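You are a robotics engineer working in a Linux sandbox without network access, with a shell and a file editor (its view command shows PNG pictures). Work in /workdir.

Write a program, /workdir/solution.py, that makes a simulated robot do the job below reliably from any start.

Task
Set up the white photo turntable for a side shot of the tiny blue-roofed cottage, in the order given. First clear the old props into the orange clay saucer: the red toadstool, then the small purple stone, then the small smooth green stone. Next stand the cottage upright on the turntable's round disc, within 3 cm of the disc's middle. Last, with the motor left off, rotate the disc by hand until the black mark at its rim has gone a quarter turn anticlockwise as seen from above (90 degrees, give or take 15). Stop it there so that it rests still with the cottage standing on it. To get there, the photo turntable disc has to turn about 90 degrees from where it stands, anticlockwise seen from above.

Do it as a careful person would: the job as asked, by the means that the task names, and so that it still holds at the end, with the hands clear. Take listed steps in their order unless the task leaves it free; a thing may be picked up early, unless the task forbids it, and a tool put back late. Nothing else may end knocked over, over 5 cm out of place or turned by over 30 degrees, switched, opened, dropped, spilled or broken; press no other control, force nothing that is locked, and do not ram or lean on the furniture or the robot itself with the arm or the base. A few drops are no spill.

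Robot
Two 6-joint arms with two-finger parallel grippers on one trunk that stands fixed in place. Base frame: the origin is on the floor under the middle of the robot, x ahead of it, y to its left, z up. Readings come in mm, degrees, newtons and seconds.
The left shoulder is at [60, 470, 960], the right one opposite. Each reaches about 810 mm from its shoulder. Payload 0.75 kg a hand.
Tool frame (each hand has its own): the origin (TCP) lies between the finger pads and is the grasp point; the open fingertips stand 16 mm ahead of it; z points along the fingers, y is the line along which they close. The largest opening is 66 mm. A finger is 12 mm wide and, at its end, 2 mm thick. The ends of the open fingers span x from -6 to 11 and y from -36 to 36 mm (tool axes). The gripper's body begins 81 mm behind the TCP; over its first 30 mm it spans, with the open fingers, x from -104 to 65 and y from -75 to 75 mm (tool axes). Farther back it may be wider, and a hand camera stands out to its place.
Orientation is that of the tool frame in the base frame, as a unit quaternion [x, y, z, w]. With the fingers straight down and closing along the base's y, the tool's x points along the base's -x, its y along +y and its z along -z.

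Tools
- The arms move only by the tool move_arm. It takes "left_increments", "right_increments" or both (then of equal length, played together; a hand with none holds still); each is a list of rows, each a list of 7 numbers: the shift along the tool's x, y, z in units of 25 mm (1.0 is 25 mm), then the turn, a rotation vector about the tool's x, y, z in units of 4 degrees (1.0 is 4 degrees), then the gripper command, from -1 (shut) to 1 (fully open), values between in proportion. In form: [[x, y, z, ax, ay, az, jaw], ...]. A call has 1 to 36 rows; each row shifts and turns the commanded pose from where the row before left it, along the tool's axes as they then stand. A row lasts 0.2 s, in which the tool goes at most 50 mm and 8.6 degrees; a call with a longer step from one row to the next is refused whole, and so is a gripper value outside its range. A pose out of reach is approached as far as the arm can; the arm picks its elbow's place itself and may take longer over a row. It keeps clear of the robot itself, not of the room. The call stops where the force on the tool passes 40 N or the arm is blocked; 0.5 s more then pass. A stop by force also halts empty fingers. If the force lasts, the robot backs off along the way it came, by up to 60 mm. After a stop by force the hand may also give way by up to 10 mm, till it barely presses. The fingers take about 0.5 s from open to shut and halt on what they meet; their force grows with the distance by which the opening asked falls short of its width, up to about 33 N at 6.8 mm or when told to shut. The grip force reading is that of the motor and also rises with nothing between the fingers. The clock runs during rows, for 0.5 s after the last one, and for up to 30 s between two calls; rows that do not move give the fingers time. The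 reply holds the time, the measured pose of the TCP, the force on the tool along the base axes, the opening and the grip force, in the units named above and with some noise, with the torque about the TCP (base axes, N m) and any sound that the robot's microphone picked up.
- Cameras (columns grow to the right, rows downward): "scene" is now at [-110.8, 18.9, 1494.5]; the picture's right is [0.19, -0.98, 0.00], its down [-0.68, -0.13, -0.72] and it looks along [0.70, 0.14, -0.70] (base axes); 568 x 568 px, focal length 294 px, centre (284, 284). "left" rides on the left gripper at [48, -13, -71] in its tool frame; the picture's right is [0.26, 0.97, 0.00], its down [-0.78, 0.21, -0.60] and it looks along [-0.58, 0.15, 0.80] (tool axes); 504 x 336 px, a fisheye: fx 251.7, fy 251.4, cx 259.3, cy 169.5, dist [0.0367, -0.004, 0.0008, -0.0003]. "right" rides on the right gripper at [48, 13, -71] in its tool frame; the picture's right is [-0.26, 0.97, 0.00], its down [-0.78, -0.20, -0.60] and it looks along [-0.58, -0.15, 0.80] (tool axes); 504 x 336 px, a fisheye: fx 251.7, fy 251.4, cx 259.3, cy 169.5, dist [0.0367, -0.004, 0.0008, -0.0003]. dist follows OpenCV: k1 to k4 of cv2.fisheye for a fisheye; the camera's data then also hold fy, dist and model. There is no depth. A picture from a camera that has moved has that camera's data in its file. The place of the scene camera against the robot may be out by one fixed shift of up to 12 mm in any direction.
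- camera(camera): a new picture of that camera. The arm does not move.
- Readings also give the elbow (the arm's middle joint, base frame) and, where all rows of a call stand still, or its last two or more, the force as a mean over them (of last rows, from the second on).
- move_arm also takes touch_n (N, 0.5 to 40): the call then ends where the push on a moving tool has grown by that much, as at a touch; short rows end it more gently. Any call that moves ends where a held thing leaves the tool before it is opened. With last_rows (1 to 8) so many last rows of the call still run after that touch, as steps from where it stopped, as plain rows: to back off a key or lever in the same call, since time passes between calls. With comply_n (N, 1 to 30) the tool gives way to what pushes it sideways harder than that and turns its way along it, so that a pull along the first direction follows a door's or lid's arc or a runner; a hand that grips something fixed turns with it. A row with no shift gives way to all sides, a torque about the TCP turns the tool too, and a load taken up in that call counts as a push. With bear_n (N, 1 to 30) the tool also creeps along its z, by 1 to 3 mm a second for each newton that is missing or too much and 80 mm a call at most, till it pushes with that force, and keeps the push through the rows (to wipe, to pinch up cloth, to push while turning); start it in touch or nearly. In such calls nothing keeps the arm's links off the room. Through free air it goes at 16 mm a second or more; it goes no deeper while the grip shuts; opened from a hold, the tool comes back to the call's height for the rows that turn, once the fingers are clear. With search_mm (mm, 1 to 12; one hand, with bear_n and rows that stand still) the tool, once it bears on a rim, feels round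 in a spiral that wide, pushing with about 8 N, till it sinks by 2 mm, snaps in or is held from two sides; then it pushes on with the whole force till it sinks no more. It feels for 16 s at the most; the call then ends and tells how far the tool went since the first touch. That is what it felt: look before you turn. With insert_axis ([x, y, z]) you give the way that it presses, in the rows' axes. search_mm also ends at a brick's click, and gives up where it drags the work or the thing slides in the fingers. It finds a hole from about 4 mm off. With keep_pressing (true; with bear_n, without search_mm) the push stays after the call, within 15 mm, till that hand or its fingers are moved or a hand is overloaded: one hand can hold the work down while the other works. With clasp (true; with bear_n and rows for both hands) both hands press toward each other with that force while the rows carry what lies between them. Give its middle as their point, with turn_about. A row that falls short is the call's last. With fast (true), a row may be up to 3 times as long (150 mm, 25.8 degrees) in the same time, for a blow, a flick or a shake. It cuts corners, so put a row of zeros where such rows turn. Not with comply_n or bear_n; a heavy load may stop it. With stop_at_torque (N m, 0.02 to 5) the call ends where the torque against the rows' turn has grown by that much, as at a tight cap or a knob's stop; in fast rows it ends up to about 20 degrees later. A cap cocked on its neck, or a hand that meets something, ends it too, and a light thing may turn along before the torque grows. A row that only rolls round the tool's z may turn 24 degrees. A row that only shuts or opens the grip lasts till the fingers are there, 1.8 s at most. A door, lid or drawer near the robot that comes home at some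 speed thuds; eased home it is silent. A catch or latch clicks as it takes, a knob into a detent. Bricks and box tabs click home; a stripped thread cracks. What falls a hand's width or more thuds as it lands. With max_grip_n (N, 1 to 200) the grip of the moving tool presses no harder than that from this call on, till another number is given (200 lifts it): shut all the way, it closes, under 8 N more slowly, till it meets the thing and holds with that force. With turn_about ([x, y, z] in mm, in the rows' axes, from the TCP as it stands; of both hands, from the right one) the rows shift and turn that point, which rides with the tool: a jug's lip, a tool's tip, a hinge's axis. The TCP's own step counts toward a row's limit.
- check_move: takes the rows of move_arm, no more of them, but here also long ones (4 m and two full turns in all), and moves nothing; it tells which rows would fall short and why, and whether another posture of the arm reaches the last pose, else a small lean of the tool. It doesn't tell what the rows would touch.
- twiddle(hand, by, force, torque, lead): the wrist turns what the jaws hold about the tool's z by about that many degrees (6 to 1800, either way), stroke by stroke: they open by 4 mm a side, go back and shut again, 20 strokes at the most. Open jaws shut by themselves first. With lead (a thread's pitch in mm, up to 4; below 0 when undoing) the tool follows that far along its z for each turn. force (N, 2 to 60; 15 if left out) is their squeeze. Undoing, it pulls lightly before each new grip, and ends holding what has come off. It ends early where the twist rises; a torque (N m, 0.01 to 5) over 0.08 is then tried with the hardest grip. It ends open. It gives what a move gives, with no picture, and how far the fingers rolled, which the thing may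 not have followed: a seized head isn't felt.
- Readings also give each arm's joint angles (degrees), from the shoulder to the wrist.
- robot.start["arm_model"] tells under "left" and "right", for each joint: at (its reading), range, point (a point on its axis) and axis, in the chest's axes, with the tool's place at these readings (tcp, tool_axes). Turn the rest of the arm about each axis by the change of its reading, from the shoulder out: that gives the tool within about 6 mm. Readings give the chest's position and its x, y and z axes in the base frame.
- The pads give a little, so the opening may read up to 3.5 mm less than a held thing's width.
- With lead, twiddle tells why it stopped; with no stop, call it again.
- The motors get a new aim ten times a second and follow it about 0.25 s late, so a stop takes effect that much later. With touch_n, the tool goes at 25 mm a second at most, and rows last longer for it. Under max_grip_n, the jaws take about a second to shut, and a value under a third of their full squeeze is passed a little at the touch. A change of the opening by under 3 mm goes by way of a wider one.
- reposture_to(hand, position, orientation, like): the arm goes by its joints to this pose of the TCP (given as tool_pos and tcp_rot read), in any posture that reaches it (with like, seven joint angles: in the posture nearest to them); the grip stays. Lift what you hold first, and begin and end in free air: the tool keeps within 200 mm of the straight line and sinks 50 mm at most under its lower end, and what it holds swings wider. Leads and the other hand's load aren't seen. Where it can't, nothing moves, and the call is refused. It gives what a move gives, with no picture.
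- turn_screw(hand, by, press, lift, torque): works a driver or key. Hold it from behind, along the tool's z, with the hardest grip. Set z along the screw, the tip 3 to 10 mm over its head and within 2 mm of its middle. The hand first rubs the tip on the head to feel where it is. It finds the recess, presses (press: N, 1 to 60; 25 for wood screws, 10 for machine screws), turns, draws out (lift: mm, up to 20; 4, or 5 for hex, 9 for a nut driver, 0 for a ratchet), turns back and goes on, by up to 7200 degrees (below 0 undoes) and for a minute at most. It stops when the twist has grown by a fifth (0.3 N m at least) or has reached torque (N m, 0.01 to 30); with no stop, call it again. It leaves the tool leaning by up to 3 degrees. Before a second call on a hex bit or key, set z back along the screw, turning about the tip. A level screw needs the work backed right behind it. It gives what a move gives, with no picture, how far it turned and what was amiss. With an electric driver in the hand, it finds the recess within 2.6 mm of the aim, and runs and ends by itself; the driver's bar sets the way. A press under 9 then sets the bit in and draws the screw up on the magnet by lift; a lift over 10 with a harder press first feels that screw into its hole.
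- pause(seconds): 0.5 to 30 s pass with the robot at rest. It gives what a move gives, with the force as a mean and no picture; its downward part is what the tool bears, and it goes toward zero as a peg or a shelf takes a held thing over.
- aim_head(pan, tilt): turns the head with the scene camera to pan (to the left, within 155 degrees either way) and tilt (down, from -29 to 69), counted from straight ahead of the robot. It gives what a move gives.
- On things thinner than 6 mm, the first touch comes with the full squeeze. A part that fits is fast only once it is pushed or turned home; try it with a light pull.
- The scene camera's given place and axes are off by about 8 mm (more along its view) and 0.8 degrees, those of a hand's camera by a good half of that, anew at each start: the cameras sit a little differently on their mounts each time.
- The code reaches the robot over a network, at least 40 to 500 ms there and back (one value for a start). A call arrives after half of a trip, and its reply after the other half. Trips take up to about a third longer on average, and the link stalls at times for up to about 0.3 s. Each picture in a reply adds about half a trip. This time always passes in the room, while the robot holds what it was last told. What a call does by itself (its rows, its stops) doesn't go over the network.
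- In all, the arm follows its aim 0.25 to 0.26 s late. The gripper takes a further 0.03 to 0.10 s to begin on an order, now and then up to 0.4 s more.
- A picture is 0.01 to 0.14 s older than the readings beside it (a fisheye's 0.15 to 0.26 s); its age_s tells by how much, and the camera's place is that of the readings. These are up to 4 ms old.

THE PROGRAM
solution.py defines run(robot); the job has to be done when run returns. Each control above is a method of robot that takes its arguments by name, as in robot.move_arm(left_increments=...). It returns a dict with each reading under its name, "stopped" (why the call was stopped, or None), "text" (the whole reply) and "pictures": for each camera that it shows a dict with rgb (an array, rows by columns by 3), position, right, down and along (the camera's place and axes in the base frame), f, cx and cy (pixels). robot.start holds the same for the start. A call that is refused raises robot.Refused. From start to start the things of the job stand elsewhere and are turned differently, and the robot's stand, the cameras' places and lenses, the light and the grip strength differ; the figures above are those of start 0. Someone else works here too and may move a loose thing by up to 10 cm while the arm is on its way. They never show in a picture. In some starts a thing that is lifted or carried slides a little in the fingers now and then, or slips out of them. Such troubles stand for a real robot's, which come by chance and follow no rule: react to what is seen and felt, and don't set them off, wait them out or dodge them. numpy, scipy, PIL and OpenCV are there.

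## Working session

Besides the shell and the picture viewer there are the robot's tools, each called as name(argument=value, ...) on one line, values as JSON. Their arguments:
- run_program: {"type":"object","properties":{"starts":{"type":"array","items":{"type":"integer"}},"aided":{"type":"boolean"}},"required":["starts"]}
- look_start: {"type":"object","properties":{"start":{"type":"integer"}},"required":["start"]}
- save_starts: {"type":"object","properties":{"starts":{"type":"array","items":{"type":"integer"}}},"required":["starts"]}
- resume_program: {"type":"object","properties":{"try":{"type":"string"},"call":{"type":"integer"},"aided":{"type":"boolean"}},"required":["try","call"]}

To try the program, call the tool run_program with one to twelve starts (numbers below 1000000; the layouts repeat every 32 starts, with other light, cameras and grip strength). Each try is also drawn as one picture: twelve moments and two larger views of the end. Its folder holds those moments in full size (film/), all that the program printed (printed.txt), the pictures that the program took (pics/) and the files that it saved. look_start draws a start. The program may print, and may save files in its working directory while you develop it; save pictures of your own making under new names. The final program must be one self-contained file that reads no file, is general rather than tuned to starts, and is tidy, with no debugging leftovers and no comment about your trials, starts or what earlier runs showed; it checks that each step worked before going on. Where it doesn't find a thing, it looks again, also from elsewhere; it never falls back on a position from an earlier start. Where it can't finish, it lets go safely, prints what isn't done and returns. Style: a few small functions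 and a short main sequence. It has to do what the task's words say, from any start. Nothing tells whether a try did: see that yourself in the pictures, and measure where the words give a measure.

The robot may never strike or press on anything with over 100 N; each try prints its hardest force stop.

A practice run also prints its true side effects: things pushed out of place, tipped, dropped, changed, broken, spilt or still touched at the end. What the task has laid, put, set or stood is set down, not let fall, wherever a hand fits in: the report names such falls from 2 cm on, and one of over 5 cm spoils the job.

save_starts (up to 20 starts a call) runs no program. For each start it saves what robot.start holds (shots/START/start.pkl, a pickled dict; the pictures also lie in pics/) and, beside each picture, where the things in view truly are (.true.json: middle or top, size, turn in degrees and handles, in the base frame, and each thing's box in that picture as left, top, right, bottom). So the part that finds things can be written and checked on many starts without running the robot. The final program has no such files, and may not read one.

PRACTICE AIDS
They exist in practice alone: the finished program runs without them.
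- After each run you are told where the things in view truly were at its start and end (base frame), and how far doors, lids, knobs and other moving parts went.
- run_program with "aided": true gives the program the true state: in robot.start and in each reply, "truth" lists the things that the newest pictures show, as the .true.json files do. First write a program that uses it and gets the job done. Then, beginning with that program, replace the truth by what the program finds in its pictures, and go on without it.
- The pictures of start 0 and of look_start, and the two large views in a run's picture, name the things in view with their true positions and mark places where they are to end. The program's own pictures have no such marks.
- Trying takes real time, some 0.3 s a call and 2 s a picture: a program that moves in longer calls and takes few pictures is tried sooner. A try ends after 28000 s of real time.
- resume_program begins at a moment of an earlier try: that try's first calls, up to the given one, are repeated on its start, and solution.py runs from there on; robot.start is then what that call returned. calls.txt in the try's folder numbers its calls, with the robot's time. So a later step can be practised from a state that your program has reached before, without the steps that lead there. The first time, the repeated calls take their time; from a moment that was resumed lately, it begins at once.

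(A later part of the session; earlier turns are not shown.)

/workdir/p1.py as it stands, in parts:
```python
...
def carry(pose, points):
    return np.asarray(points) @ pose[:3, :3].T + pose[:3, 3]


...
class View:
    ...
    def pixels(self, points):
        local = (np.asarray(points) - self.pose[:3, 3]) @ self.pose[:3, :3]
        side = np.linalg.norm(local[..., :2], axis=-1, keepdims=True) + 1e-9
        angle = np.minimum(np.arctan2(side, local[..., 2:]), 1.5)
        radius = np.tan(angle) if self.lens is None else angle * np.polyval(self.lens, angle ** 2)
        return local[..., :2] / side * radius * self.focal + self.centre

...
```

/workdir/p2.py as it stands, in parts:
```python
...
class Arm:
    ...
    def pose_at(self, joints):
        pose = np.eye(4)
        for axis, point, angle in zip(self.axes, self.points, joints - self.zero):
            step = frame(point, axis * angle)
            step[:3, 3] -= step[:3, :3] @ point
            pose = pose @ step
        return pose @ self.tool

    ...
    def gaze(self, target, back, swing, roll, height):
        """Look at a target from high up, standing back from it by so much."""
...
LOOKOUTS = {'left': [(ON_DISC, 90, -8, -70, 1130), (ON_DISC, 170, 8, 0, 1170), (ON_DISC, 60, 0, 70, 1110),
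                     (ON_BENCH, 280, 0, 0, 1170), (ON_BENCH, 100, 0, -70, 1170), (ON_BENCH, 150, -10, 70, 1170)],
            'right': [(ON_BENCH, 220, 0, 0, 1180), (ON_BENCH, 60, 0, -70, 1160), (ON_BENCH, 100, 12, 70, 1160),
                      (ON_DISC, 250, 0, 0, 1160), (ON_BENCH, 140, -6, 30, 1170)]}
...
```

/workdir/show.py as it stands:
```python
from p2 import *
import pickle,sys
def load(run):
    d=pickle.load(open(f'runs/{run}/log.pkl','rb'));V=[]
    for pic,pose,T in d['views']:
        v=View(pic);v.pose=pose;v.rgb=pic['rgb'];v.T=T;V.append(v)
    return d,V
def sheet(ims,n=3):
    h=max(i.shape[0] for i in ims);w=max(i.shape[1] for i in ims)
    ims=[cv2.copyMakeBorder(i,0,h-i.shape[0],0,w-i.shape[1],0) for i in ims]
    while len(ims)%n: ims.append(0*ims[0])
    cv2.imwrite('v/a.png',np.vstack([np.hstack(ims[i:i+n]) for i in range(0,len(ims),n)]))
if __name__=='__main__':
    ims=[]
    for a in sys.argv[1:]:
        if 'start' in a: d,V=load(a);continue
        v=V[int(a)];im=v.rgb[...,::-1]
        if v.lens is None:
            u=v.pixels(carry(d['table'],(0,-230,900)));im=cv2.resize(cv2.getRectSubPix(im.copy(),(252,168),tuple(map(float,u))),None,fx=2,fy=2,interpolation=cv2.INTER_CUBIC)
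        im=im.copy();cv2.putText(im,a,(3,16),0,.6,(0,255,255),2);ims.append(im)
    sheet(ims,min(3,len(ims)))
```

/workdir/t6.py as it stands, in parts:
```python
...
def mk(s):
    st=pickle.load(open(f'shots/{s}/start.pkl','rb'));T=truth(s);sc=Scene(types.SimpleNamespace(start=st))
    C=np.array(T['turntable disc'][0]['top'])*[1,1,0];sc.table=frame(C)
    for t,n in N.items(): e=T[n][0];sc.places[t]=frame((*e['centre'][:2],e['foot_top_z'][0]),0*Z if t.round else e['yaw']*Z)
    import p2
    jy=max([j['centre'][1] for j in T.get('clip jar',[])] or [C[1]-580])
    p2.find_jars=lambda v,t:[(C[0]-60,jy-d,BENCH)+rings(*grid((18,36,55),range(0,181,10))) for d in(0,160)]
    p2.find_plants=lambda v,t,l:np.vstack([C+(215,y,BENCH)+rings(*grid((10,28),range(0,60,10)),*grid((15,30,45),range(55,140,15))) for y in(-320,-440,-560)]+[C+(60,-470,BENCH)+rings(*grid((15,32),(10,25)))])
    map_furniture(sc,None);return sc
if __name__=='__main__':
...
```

```bash
cd /workdir && cat runs/012_start95/printed.txt; awk '$1>55' runs/012_start95/trace.txt | sed 's/  */ /g'; grep -E "lower|grip 0|STOP|TEXT" runs/012_start95/dev.txt | cut -c1-200
```

```text
[array([ 0.8, -0.4,  0.8, -1.6,  0.9,  0.3]), array([-0.9, -0.2,  0.3,  3.6,  1.5, -2.2])]
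 55.5 r aim [-25.1 -23.8 74.8 -0.1 99.8 -0.1] lag [ 0. -1.2 0.2 -0.5 -0.3 0.1] raw [-22.5 74.5] p [ 304.7 -583.6 1267.9] F [ 8 -3 15] w 66.0
 80.0 l aim [28.1 35.6 40.2 2.6 60.7 -1.7] lag [ 0.2 -3.3 0.2 -0. -0.4 0.2] raw [39. 39.9] p [ 631.4 153.8 1056.5] F [ 32 -17 9] w 55.9
 81.4 l aim [28.1 35.6 40.2 2.6 60.7 -1.7] lag [ 0.2 -3.2 0.1 0. -0.3 0.2] raw [38.8 40.2] p [ 631.3 153.8 1057.2] F [ 31 -16 10] w 55.9
 84.6 l aim [28.2 50.4 22.9 2.3 62.7 -1.4] lag [ 0.2 0.5 -2.6 -0.1 0.6 0.2] raw [50. 25.4] p [ 663.1 136.1 1031.4] F [-27 14 -6] w 55.9
 86.4 l aim [28.3 50.4 26.7 2.3 60.5 -1.3] lag [ 0.2 -0.9 -0.6 -0. 0.1 0.1] raw [51.6 26.7] p [ 665.4 133.4 1006.3] F [ 22 -11 10] w 55.9
 88.2 l aim [28.3 50.4 23.2 2.4 62.8 -1.4] lag [ 0.1 -1.1 -0.9 -0.2 0. 0.1] raw [51.6 23.9] p [ 663.4 132.7 1021.9] F [ 8 -4 3] w 55.9
 89.4 l aim [28.3 50.4 22.7 2.2 63.1 -1.3] lag [ 0.1 -1.2 -1.9 -0.3 0.6 0.1] raw [51.6 24.6] p [ 663.8 133. 1017.9] F [-10 5 -7] w 55.9
 91.0 l aim [28.2 50.4 25.5 2.2 61.7 -1.4] lag [ 0. -0.4 -2. -0.1 0.7 -0. ] raw [50.8 27.5] p [ 662.8 134. 1009.2] F [-21 11 -6] w 55.9
 92.3 l aim [28.1 50.4 25.3 2.5 60.5 -1.6] lag [-0.1 -0.4 -0.8 0.1 -0.2 -0.2] raw [51. 25.9] p [ 665.4 132.2 1019.3] F [-30 15 -8] w 55.9
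 95.1 l aim [28.1 50.4 25.3 2.5 60.5 -1.6] lag [-0. -1.2 -0.1 -0.1 -0.3 -0.1] raw [51.4 25.8] p [ 666.7 131.4 1015.1] F [12 -6 7] w 21.3
 97.2 l aim [28.1 50.4 19.8 2.5 63.2 -1.5] lag [-0. -1.5 -0.5 0. -0.1 0. ] raw [51.9 20.4] p [ 666.8 131.9 1043.3] F [-15 8 -7] w 21.3
 99.1 l aim [28. 36.9 37.7 2.8 61.2 -1.6] lag [-0.1 -2.8 -0.4 0.1 0. -0.3] raw [39.7 38. ] p [ 633.9 149.3 1062. ] F [ 32 -18 10] w 21.3
103.9 l aim [ 61.8 40.6 51.3 -24. 52.2 41.8] lag [ 0. -3.7 0.8 -0.3 -0.5 0.2] raw [44.3 50.4] p [422.5 -79.1 951.4] F [ 16 -30 1] w 21.3
106.3 l aim [ 61.8 40.6 51.3 -24. 52.2 41.8] lag [ 0.1 -3.5 0.7 -0.5 -0.5 0.4] raw [44.1 50.7] p [422.1 -78.9 952.8] F [ 14 -28 1] w 21.3
109.4 l aim [ 59.5 55. 33.6 -21.3 55.8 37.2] lag [-0.2 0.1 -1.8 0.3 0.6 -0.6] raw [55.1 35.2] p [455.2 -97.1 926.8] F [-18 30 -4] w 20.6
111.0 l aim [ 59.4 55. 36.8 -22.2 53.1 38.5] lag [-0.1 -0.6 0.1 -0.5 -0.4 0.4] raw [55.5 37. ] p [457.3 -96.5 912.7] F [ 3 -8 6] w 20.6
112.5 l aim [ 59.8 55. 34.8 -22.3 54.7 38.4] lag [ 0.2 -0.7 -1.7 -0.3 0.5 0.2] raw [55.7 36.5] p [457.2 -95.2 912.3] F [-12 23 -4] w 20.6
114.0 l aim [ 60. 55. 33.6 -21.7 55.3 37.9] lag [ 0.1 -0.7 -1. -0. -0.1 -0.3] raw [55.7 34.9] p [455.7 -98.5 923.1] F [-16 28 -3] w 20.6
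115.8 l aim [ 59.6 55. 37.9 -22.8 51.8 39.4] lag [-0.1 -0.7 -0.4 -0.1 -0. -0. ] raw [55.9 38.1] p [456.4 -97.1 903.4] F [ 6 -12 4] w 20.6
117.1 l aim [ 59.6 55. 37.3 -22.7 52.1 39.2] lag [-0.1 -0.8 -0.5 0. -0. -0.1] raw [55.9 37.6] p [457.1 -97.6 906.1] F [ 4 -7 4] w 20.6
118.5 l aim [ 59.6 55. 37.3 -22.7 52.1 39.2] lag [-0.1 -0.8 -0.5 -0.3 0.1 0. ] raw [55.9 37.7] p [457. -98.1 906. ] F [-8 13 -1] w 31.5
120.7 l aim [ 59.6 55. 31.2 -20.8 57.7 36.3] lag [-0.1 -1.1 -0.1 0.3 -0.4 -0.4] raw [56. 31.4] p [457.5 -98. 937.5] F [-14 27 -4] w 31.5
122.4 l aim [ 61.8 41.6 49.6 -23.7 53.1 41.4] lag [-0. -3.2 -0. 0. -0.1 -0.2] raw [44.9 49.6] p [422.9 -80.2 950.9] F [ 16 -29 1] w 31.5
124.0 l aim [ 61.8 41.6 49.6 -23.7 53.1 41.4] lag [-0.1 -2.9 -0.5 0. -0. -0.1] raw [44.5 50.2] p [421.5 -79.6 950.8] F [ 4 -6 -5] w 55.5
125.3 l aim [ 61.8 41.6 49.6 -23.7 53.1 41.4] lag [-0.1 -3. -0.3 -0.1 -0.2 0. ] raw [44.5 50.2] p [421.9 -79.7 951.4] F [ 4 -7 -5] w 55.5
128.8 l aim [ 61.8 37.7 25.4 -18.8 80. 29.2] lag [-0.2 -2.7 -0.5 0. 0.6 -0.4] raw [40.4 25.9] p [ 404.2 -47.7 1113. ] F [ 14 -27 11] w 55.5
131.5 l aim [-25.9 -23.4 74. 1.7 99.2 -0.4] lag [-0.3 -1.3 0.1 0.1 0.1 -0.1] raw [-22.1 73.9] p [ 305.4 583.9 1267.1] F [10 2 14] w 55.5
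140.1 l aim [ 38.6 44.3 25.6 -29.8 91.2 59.7] lag [ 0.2 0.2 -1.5 -0.1 0.4 0.1] raw [44.2 27. ] p [ 577.8 182.2 1065.9] F [-16 12 -5] w 55.5
141.4 l aim [ 38.6 44.3 25.6 -29.8 91.2 59.7] lag [ 0.2 -0.2 -1.2 -0.2 0.4 0.2] raw [44.6 26.7] p [ 578.7 181.4 1063.5] F [-22 17 -9] w 55.5
145.5 l aim [ 33.9 39.9 29.6 -19. 85.1 41.9] lag [-0.1 -2.5 -0.8 -0. 0.2 -0.1] raw [42.3 30.6] p [ 592.8 184.8 1055.3] F [ 6 -5 -3] w 55.5
146.8 l aim [ 33.9 39.9 29.6 -19. 85.1 41.9] lag [-0.1 -2.2 -1.2 -0.1 0.5 -0.2] raw [42.3 30.6] p [ 592.7 185.1 1055.4] F [ 7 -5 -3] w 55.5
149.4 l aim [ 31.7 44.6 31.2 -18.3 78.5 41.4] lag [-0.1 0. -0.7 -0.2 -0.1 -0.1] raw [44.4 32.3] p [ 619.6 191.8 1029. ] F [ 5 -3 7] w 55.5
151.0 l aim [ 31.8 44.6 33.5 -18.7 77. 42.3] lag [ 0. -0.1 -1.3 -0.2 0.5 -0.2] raw [44.7 34.9] p [ 621. 191.8 1012.6] F [ 2 -2 5] w 55.5
152.4 l aim [ 31.9 44.6 32.2 -18.7 77.8 42. ] lag [ 0.1 -0.7 -0.3 -0.2 -0.3 -0.2] raw [45.5 32.2] p [ 621.1 192. 1018.1] F [-28 19 -10] w 55.5
153.6 l aim [ 31.9 44.6 31.4 -18.6 78.4 41.8] lag [ 0.1 -1.1 -0.8 -0.1 0.2 -0.2] raw [45.8 32.1] p [ 621.4 191. 1015.9] F [ 17 -10 9] w 55.5
155.0 l aim [ 32. 44.6 33.7 -18.8 77.2 42.8] lag [ 0.1 -1.2 0. -0.3 -0.2 0.1] raw [45.8 33.8] p [ 620.8 190.6 1006.5] F [ 25 -16 13] w 55.4
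157.6 l aim [ 32. 44.6 33.7 -18.8 77.2 42.8] lag [-0.2 -0.7 -0.9 0.2 0.4 -0.4] raw [45.6 34.2] p [ 619.6 189.2 1006.6] F [ 19 -12 11] w 21.1
159.8 l aim [ 31.9 44.6 28.4 -18.4 80.4 40.9] lag [-0.1 -0.4 -0.6 -0.1 -0.1 -0.1] raw [45.2 28.5] p [ 618.4 190.6 1041.2] F [-27 18 -11] w 21.1
161.6 l aim [ 34.5 40.4 27.9 -19.5 86.2 42.1] lag [ 0.1 -2.5 -0.9 -0.3 0.7 -0.1] raw [43.1 28.4] p [ 592.4 181.3 1059. ] F [ 29 -18 8] w 21.1
   92    lower left err [ 1.2 -1.6  7.9] [-0. -1. -0.] lag [-0.1 -0.4 -0.8  0.1 -0.2 -0.2] F [-29.5, 15.2, -8.3]
   95    grip 0 21.3 19.1 [ 666.7  131.4 1015.1]
  117    lower left err [ 0.5 -0.   0.8] [-0.4  0.2  0. ] lag [-0.1 -0.8 -0.5  0.  -0.  -0.1] F [3.5, -6.9, 3.6]
  155    lower left err [ 0.1 -0.5  0.5] [-0.3  0.4 -0.1] lag [ 0.1 -1.2  0.  -0.3 -0.2  0.1] F [24.6, -16.4, 13.2]
  158    grip 0 21.1 17.5 [ 619.6  189.2 1006.6]
```

```bash
cd /workdir && cat > t10.py <<'E'
from show import *
ims=[]
for run in sys.argv[1:]:
    d,V=load(run);F=d['furniture'];im=np.full((504,756,3),255,np.uint8)
    t=d['table'][:3,3]
    def px(p): return (int(200-(p[1]-t[1])*0.7),int(300-(p[0]-t[0])*0.7))
    for p in F[np.argsort(F[:,2])]:
        h=np.clip((p[2]-880)/150,0,1);cv2.circle(im,px(p),3,(int(255*(1-h)),int(200*(1-abs(2*h-1))),int(255*h)),-1)
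    for n,T in V[0].T.items():
        c=T.get('centre') or T.get('top')
        cv2.circle(im,px(c),4,(0,0,0),-1);cv2.putText(im,n[-8:],px(c),0,.4,(0,0,0))
    ims.append(im)
    v=V[14];u=v.pixels(carry(d['table'],(0,-330,900)));ims.append(cv2.resize(cv2.getRectSubPix(v.rgb[...,::-1].copy(),(252,168),tuple(map(float,u))),None,fx=3,fy=3,interpolation=cv2.INTER_CUBIC))
sheet(ims,2)
E
python t10.py 010_start95 010_start87; cat t6.py; cat tab2.py; python tab2.py
```

```text
from p2 import *
import pickle,types,time,sys
from tab2 import truth
N={TOADSTOOL:'clay toadstool',PURPLE:'tumbled amethyst',GREEN:'tumbled jade',COTTAGE:'tiny cottage',SAUCER:'clay saucer'}
def mk(s):
    st=pickle.load(open(f'shots/{s}/start.pkl','rb'));T=truth(s);sc=Scene(types.SimpleNamespace(start=st))
    C=np.array(T['turntable disc'][0]['top'])*[1,1,0];sc.table=frame(C)
    for t,n in N.items(): e=T[n][0];sc.places[t]=frame((*e['centre'][:2],e['foot_top_z'][0]),0*Z if t.round else e['yaw']*Z)
    import p2
    jy=max([j['centre'][1] for j in T.get('clip jar',[])] or [C[1]-580])
    p2.find_jars=lambda v,t:[(C[0]-60,jy-d,BENCH)+rings(*grid((18,36,55),range(0,181,10))) for d in(0,160)]
    p2.find_plants=lambda v,t,l:np.vstack([C+(215,y,BENCH)+rings(*grid((10,28),range(0,60,10)),*grid((15,30,45),range(55,140,15))) for y in(-320,-440,-560)]+[C+(60,-470,BENCH)+rings(*grid((15,32),(10,25)))])
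    map_furniture(sc,None);return sc
if __name__=='__main__':
  for s in range(int(sys.argv[1]),32,2):
    sc=mk(s);t0=time.time();out='%2d'%s
    import p2;p2.print=lambda *a:L.append(a);L=[]
    for t in PROPS+(COTTAGE,):
        out+=' | '
        for k in range(3):
            if in_place(sc,t): break
            ob=sc.obstacles(t,sc.places[t][2,3])
            try: arm,g,_,goal=cheapest(sc,t,{a:grip_costs(a,t,sc.places[t],WIDE,ob)+t.awkward for a in sc.arms})
            except Failure: out+='FAIL';break
            sc.places[t]=goal;a=L[-1];out+=' %5.1f %s %3d %2d%s/%2d'%(a[2],a[3][0],a[4],a[5][0],' +-'[np.sign(a[5][1])],a[6])
    print(out,' t%.0f'%(time.time()-t0),flush=True)
import json,glob,numpy as np
def truth(s):
    T={}
    for f in sorted(glob.glob(f'shots/{s}/pics/*.true.json')):
        for t in json.load(open(f))['things']:
            T.setdefault(t['name'],[])
            if t not in T[t['name']]: T[t['name']].append(t)
    return T
if __name__=='__main__':
  for s in range(32):
    T=truth(s);g=lambda n:(lambda t:'%4d %4d %4d'%(*t['centre'][:2],t['yaw']))(T[n][0]) if n in T else '      --      '
    C=T['turntable disc'][0]['top']
    print('%2d C %d %3d |T'%(s,*C[:2]),g('clay toadstool')[:9],'|A',g('tumbled amethyst'),'|J',g('tumbled jade'),'|H',g('tiny cottage'),'|S',g('clay saucer')[:9],'|jar',max([t['centre'][1] for t in T.get('clip jar',[])] or [0]))
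 0 C 490 220 |T  464  146 |A  491  279  -55 |J  385 -129  180 |H  470  -35   -2 |S  370  -28 |jar -344.0
 1 C 490 270 |T  511  256 |A  436  224   53 |J  464   35  128 |H  511  -27 -139 |S  370   34 |jar -240.0
 2 C 540 220 |T  545  248 |A  569  177  -30 |J  524 -245  -38 |H  510 -126 -133 |S  397 -112 |jar -357.0
 3 C 440 120 |T  466   89 |A  392  175  -10 |J  316 -254  104 |H  456 -143   33 |S  357 -157 |jar -399.0
 4 C 540 320 |T  589  301 |A  502  310  -27 |J  468  -78 -121 |H  533  109  -40 |S  520   19 |jar -191.0
 5 C 440 220 |T  386  193 |A  383  241   80 |J  443 -261 -155 |H  449 -170 -119 |S  322  -21 |jar -347.0
 6 C 540 320 |T  577  316 |A  465  372    7 |J  475  -80   19 |H  551   30 -142 |S  453   38 |jar -253.0
 7 C 440 320 |T  498  312 |A  437  361  121 |J  449  -68  -65 |H  529   58   96 |S  298   65 |jar -249.0
 8 C 540 320 |T  583  270 |A  614  340   59 |J  521  -68  125 |H  573   39   69 |S  415   46 |jar -194.0
 9 C 490 220 |T  565  262 |A  510  194   87 |J  345 -200  -51 |H  448  -83   -1 |S  349  -37 |jar -338.0
10 C 440 220 |T  388  197 |A  410  291  -63 |J  449 -160   72 |H  314   -5 -163 |S  295 -156 |jar -304.0
11 C 490 270 |T  560  322 |A  535  257   40 |J  487 -108  147 |H  601   -2  163 |S  425   18 |jar -296.0
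12 C 440 320 |T  465  258 |A  472  335  167 |J  421   73   17 |H  585   84 -114 |S  400  -56 |jar -255.0
13 C 490  70 |T  534   57 |A  425  113  114 |J  493 -352   30 |H  556 -287  -29 |S  365 -165 |jar -486.0
14 C 490 320 |T  431  246 |A  491  344  -95 |J  389 -103  -11 |H  571   65 -134 |S  477   10 |jar -188.0
15 C 540 320 |T  475  378 |A  541  346 -179 |J  521    8  -20 |H  580   88    0 |S  417   72 |jar -220.0
16 C 490 170 |T  523  208 |A  469  238   48 |J  494 -157   46 |H  568 -171 -126 |S  389  -64 |jar -386.0
17 C 440 320 |T  473  316 |A  417  291  -87 |J  458  -73 -153 |H  559   16  -94 |S  414   87 |jar -206.0
18 C 440 220 |T  412  142 |A  438  233  -98 |J  379 -172  -19 |H  507 -135   99 |S  432  -10 |jar -308.0
19 C 590 270 |T  622  280 |A  527  286  -61 |J  500 -218  -90 |H  615    2  -11 |S  450   43 |jar -307.0
20 C 590 270 |T  528  193 |A  514  322 -172 |J  576 -131   83 |H  669 -100 -166 |S  469  -61 |jar -290.0
21 C 440 220 |T  387  168 |A  416  231   75 |J  301 -213 -152 |H  513  -42  111 |S  385 -136 |jar -361.0
22 C 440 270 |T  473  349 |A  434  297  -77 |J  459 -162 -174 |H  497  -59 -165 |S  347  -92 |jar -280.0
23 C 590 270 |T  512  301 |A  567  286   42 |J  495 -150 -113 |H  683  -83   22 |S  492   10 |jar -294.0
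24 C 540 220 |T  535  187 |A  496  244   82 |J  490 -173   51 |H  557  -58  -11 |S  416   -5 |jar -295.0
25 C 440 220 |T  371  151 |A  467  143   -2 |J  464 -163   79 |H  334    1  103 |S  324 -138 |jar -349.0
26 C 440 220 |T  365  196 |A  496  212  130 |J  461 -152 -109 |H  454  -25   93 |S  331  -32 |jar -306.0
27 C 540 270 |T  581  338 |A  573  274   11 |J  568  -46  -17 |H  472   18   -4 |S  478 -120 |jar -270.0
28 C 540 270 |T  617  227 |A  546  279 -143 |J  601  -89   56 |H  536  -34   35 |S  402   22 |jar -295.0
29 C 490 170 |T  415  173 |A  449  230  171 |J  542 -145   21 |H  488  -43  -99 |S  372  -54 |jar -395.0
30 C 440 220 |T  393  203 |A  461  265  -69 |J  384  -48  -90 |H  413 -102   34 |S  302 -167 |jar -360.0
31 C 590 170 |T  670  135 |A  627  191 -152 |J  484 -251  -62 |H  632 -213 -175 |S  450  -90 |jar 0
```

View /workdir/v/a.png

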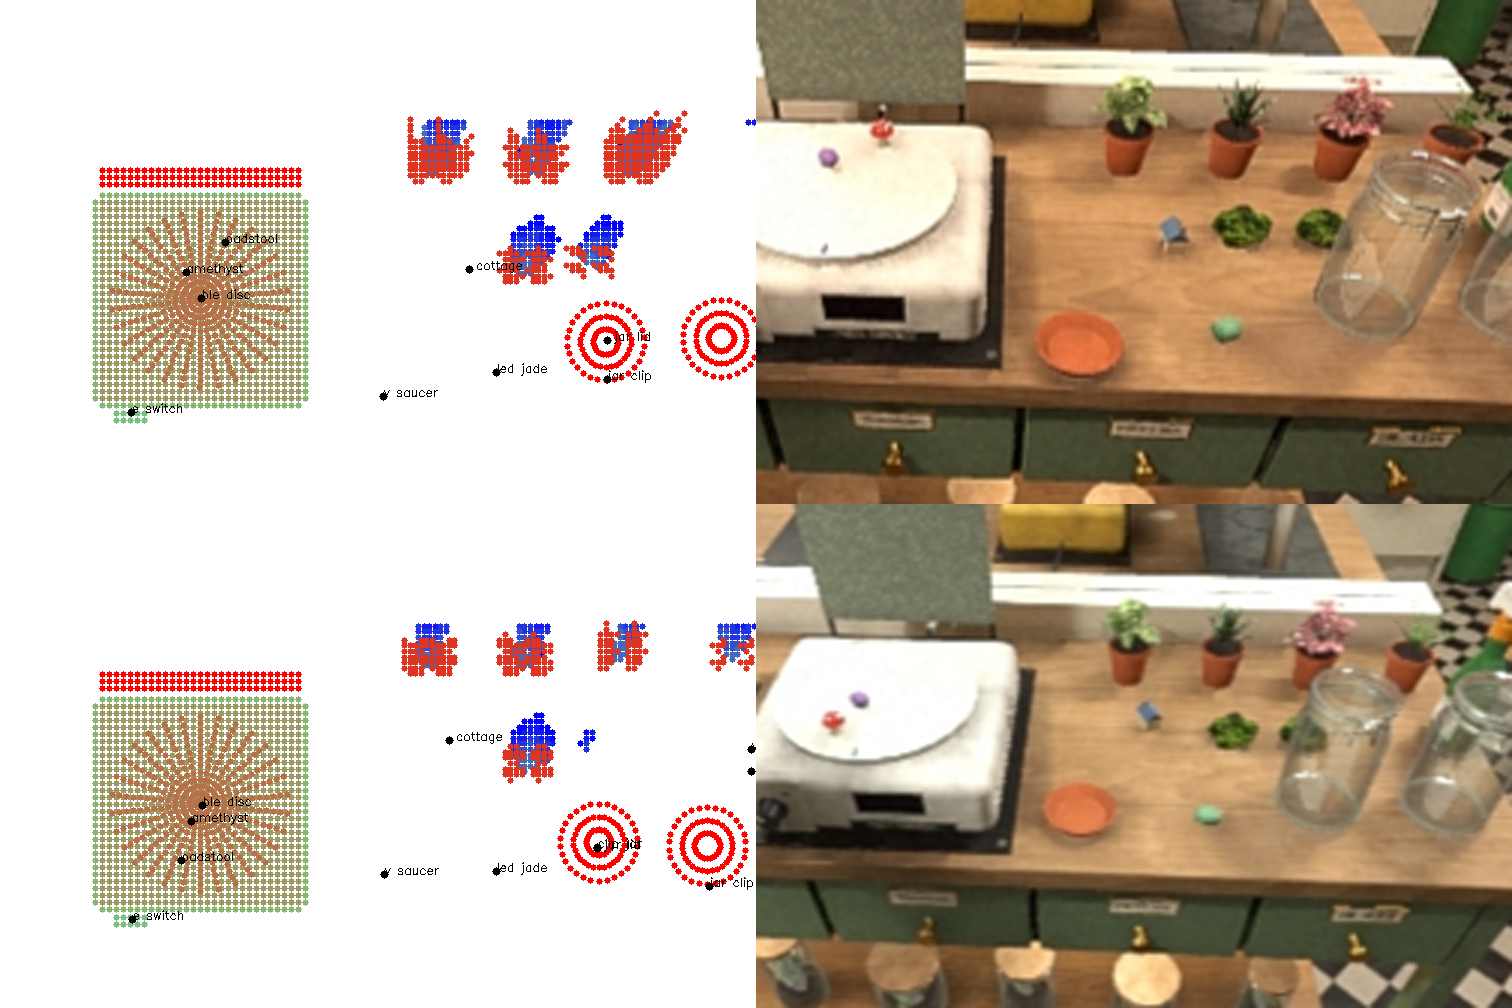

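```bash
cd /workdir && mkdir -p old && cp p1.py old/p1_a.py && cp p2.py old/p2_a.py
python - <<'E'
import pickle,numpy as np
L=[]
for s in range(32):
    st=pickle.load(open(f'shots/{s}/start.pkl','rb'))
    for h in 'left','right':
        m=st['arm_model'][h];p=np.array(m['point']+[m['tcp']])[[1,3,5,7]]
        L.append(np.r_[np.linalg.norm(np.diff(p,axis=0),axis=1),abs(p[0])+st['chest position']])
print(np.mean(L,0),np.std(L,0))
from t6 import *
np.set_printoptions(precision=0,suppress=True,linewidth=200)
for s in 4,5:
    sc=mk(s);a=sc.arms[1]
    a.jump=lambda j:print(j,a.pose_at(j)[:3,3]);a.view=lambda:0
    for t,*st in LOOKOUTS['right']: a.gaze(carry(sc.table,t),*st)
E
python show.py 010_start68 2 9 10; sed -n 1,12p runs/010_start68/dev.txt | cut -c1-200
```

```text
[305.8515908  300.00205075 199.75187783  60.025      470.028125
 959.996875  ] [0.02852978 0.04165855 0.0480132  0.1118034  0.09757809 0.10150239]
[47. -1. 71.  0. 88. -0.] [ 340. -171. 1180.]
[ 52.  30.  27. -15. 110. -70.] [ 403. -109. 1160.]
[-117.  -68.   27.  165.  127.   63.] [ 316.  -51. 1160.]
[59.  5. 80.  0. 44. -0.] [ 340.   -8. 1160.]
[ 33.  30.  27.  22. 112.  29.] [ 430. -149. 1170.]
[ 48. -28.  96.  -0.  90.  -0.] [ 241. -272. 1180.]
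[ 54.  14.  53. -15. 107. -67.] [ 349. -154. 1160.]
[-117.  -82.   71.  163.  156.   56.] [ 257. -135. 1160.]
[61. 10. 67. -0. 61. -0.] [ 319.    1. 1160.]
[31. -7. 79. 18. 98. 21.] [ 321. -239. 1170.]
    5       TRUE clay toadstool [589.0, 301.0, 1002.0] 113.0 0
    5       TRUE clay saucer [520.0, 19.0, 889.0] 177.0 0
    5       TRUE tumbled amethyst [502.0, 310.0, 997.0] -27.0 0
    5       TRUE tumbled jade [468.0, -78.0, 889.0] -121.0 0
    5       TRUE tiny cottage [533.0, 109.0, 898.0] -40.0 0
    5       TRUE photo turntable disc [540.0, 320.0, 982.0] -0.0 None
   41 Traceback (most recent call last):
  File "solution.py", line 47, in run
    try: (main or p2.run)(R)
         ~~~~~~~~~~~~~~~~^^^
  File "/workdir/p2.py", line 524, in run
    survey(scene)Traceback (most recent call last):
  File "/workdir/show.py", line 19, in <module>
    u=v.pixels(carry(d['table'],(0,-230,900)));im=cv2.resize(cv2.getRectSubPix(im.copy(),(252,168),tuple(map(float,u))),None,fx=2,fy=2,interpolation=cv2.INTER_CUBIC)
               ~~~~~^^^^^^^^^^^^^^^^^^^^^^^^^
  File "/workdir/p1.py", line 44, in carry
    return np.asarray(points) @ pose[:3, :3].T + pose[:3, 3]
                                ~~~~^^^^^^^^
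TypeError: 'NoneType' object is not subscriptable
```

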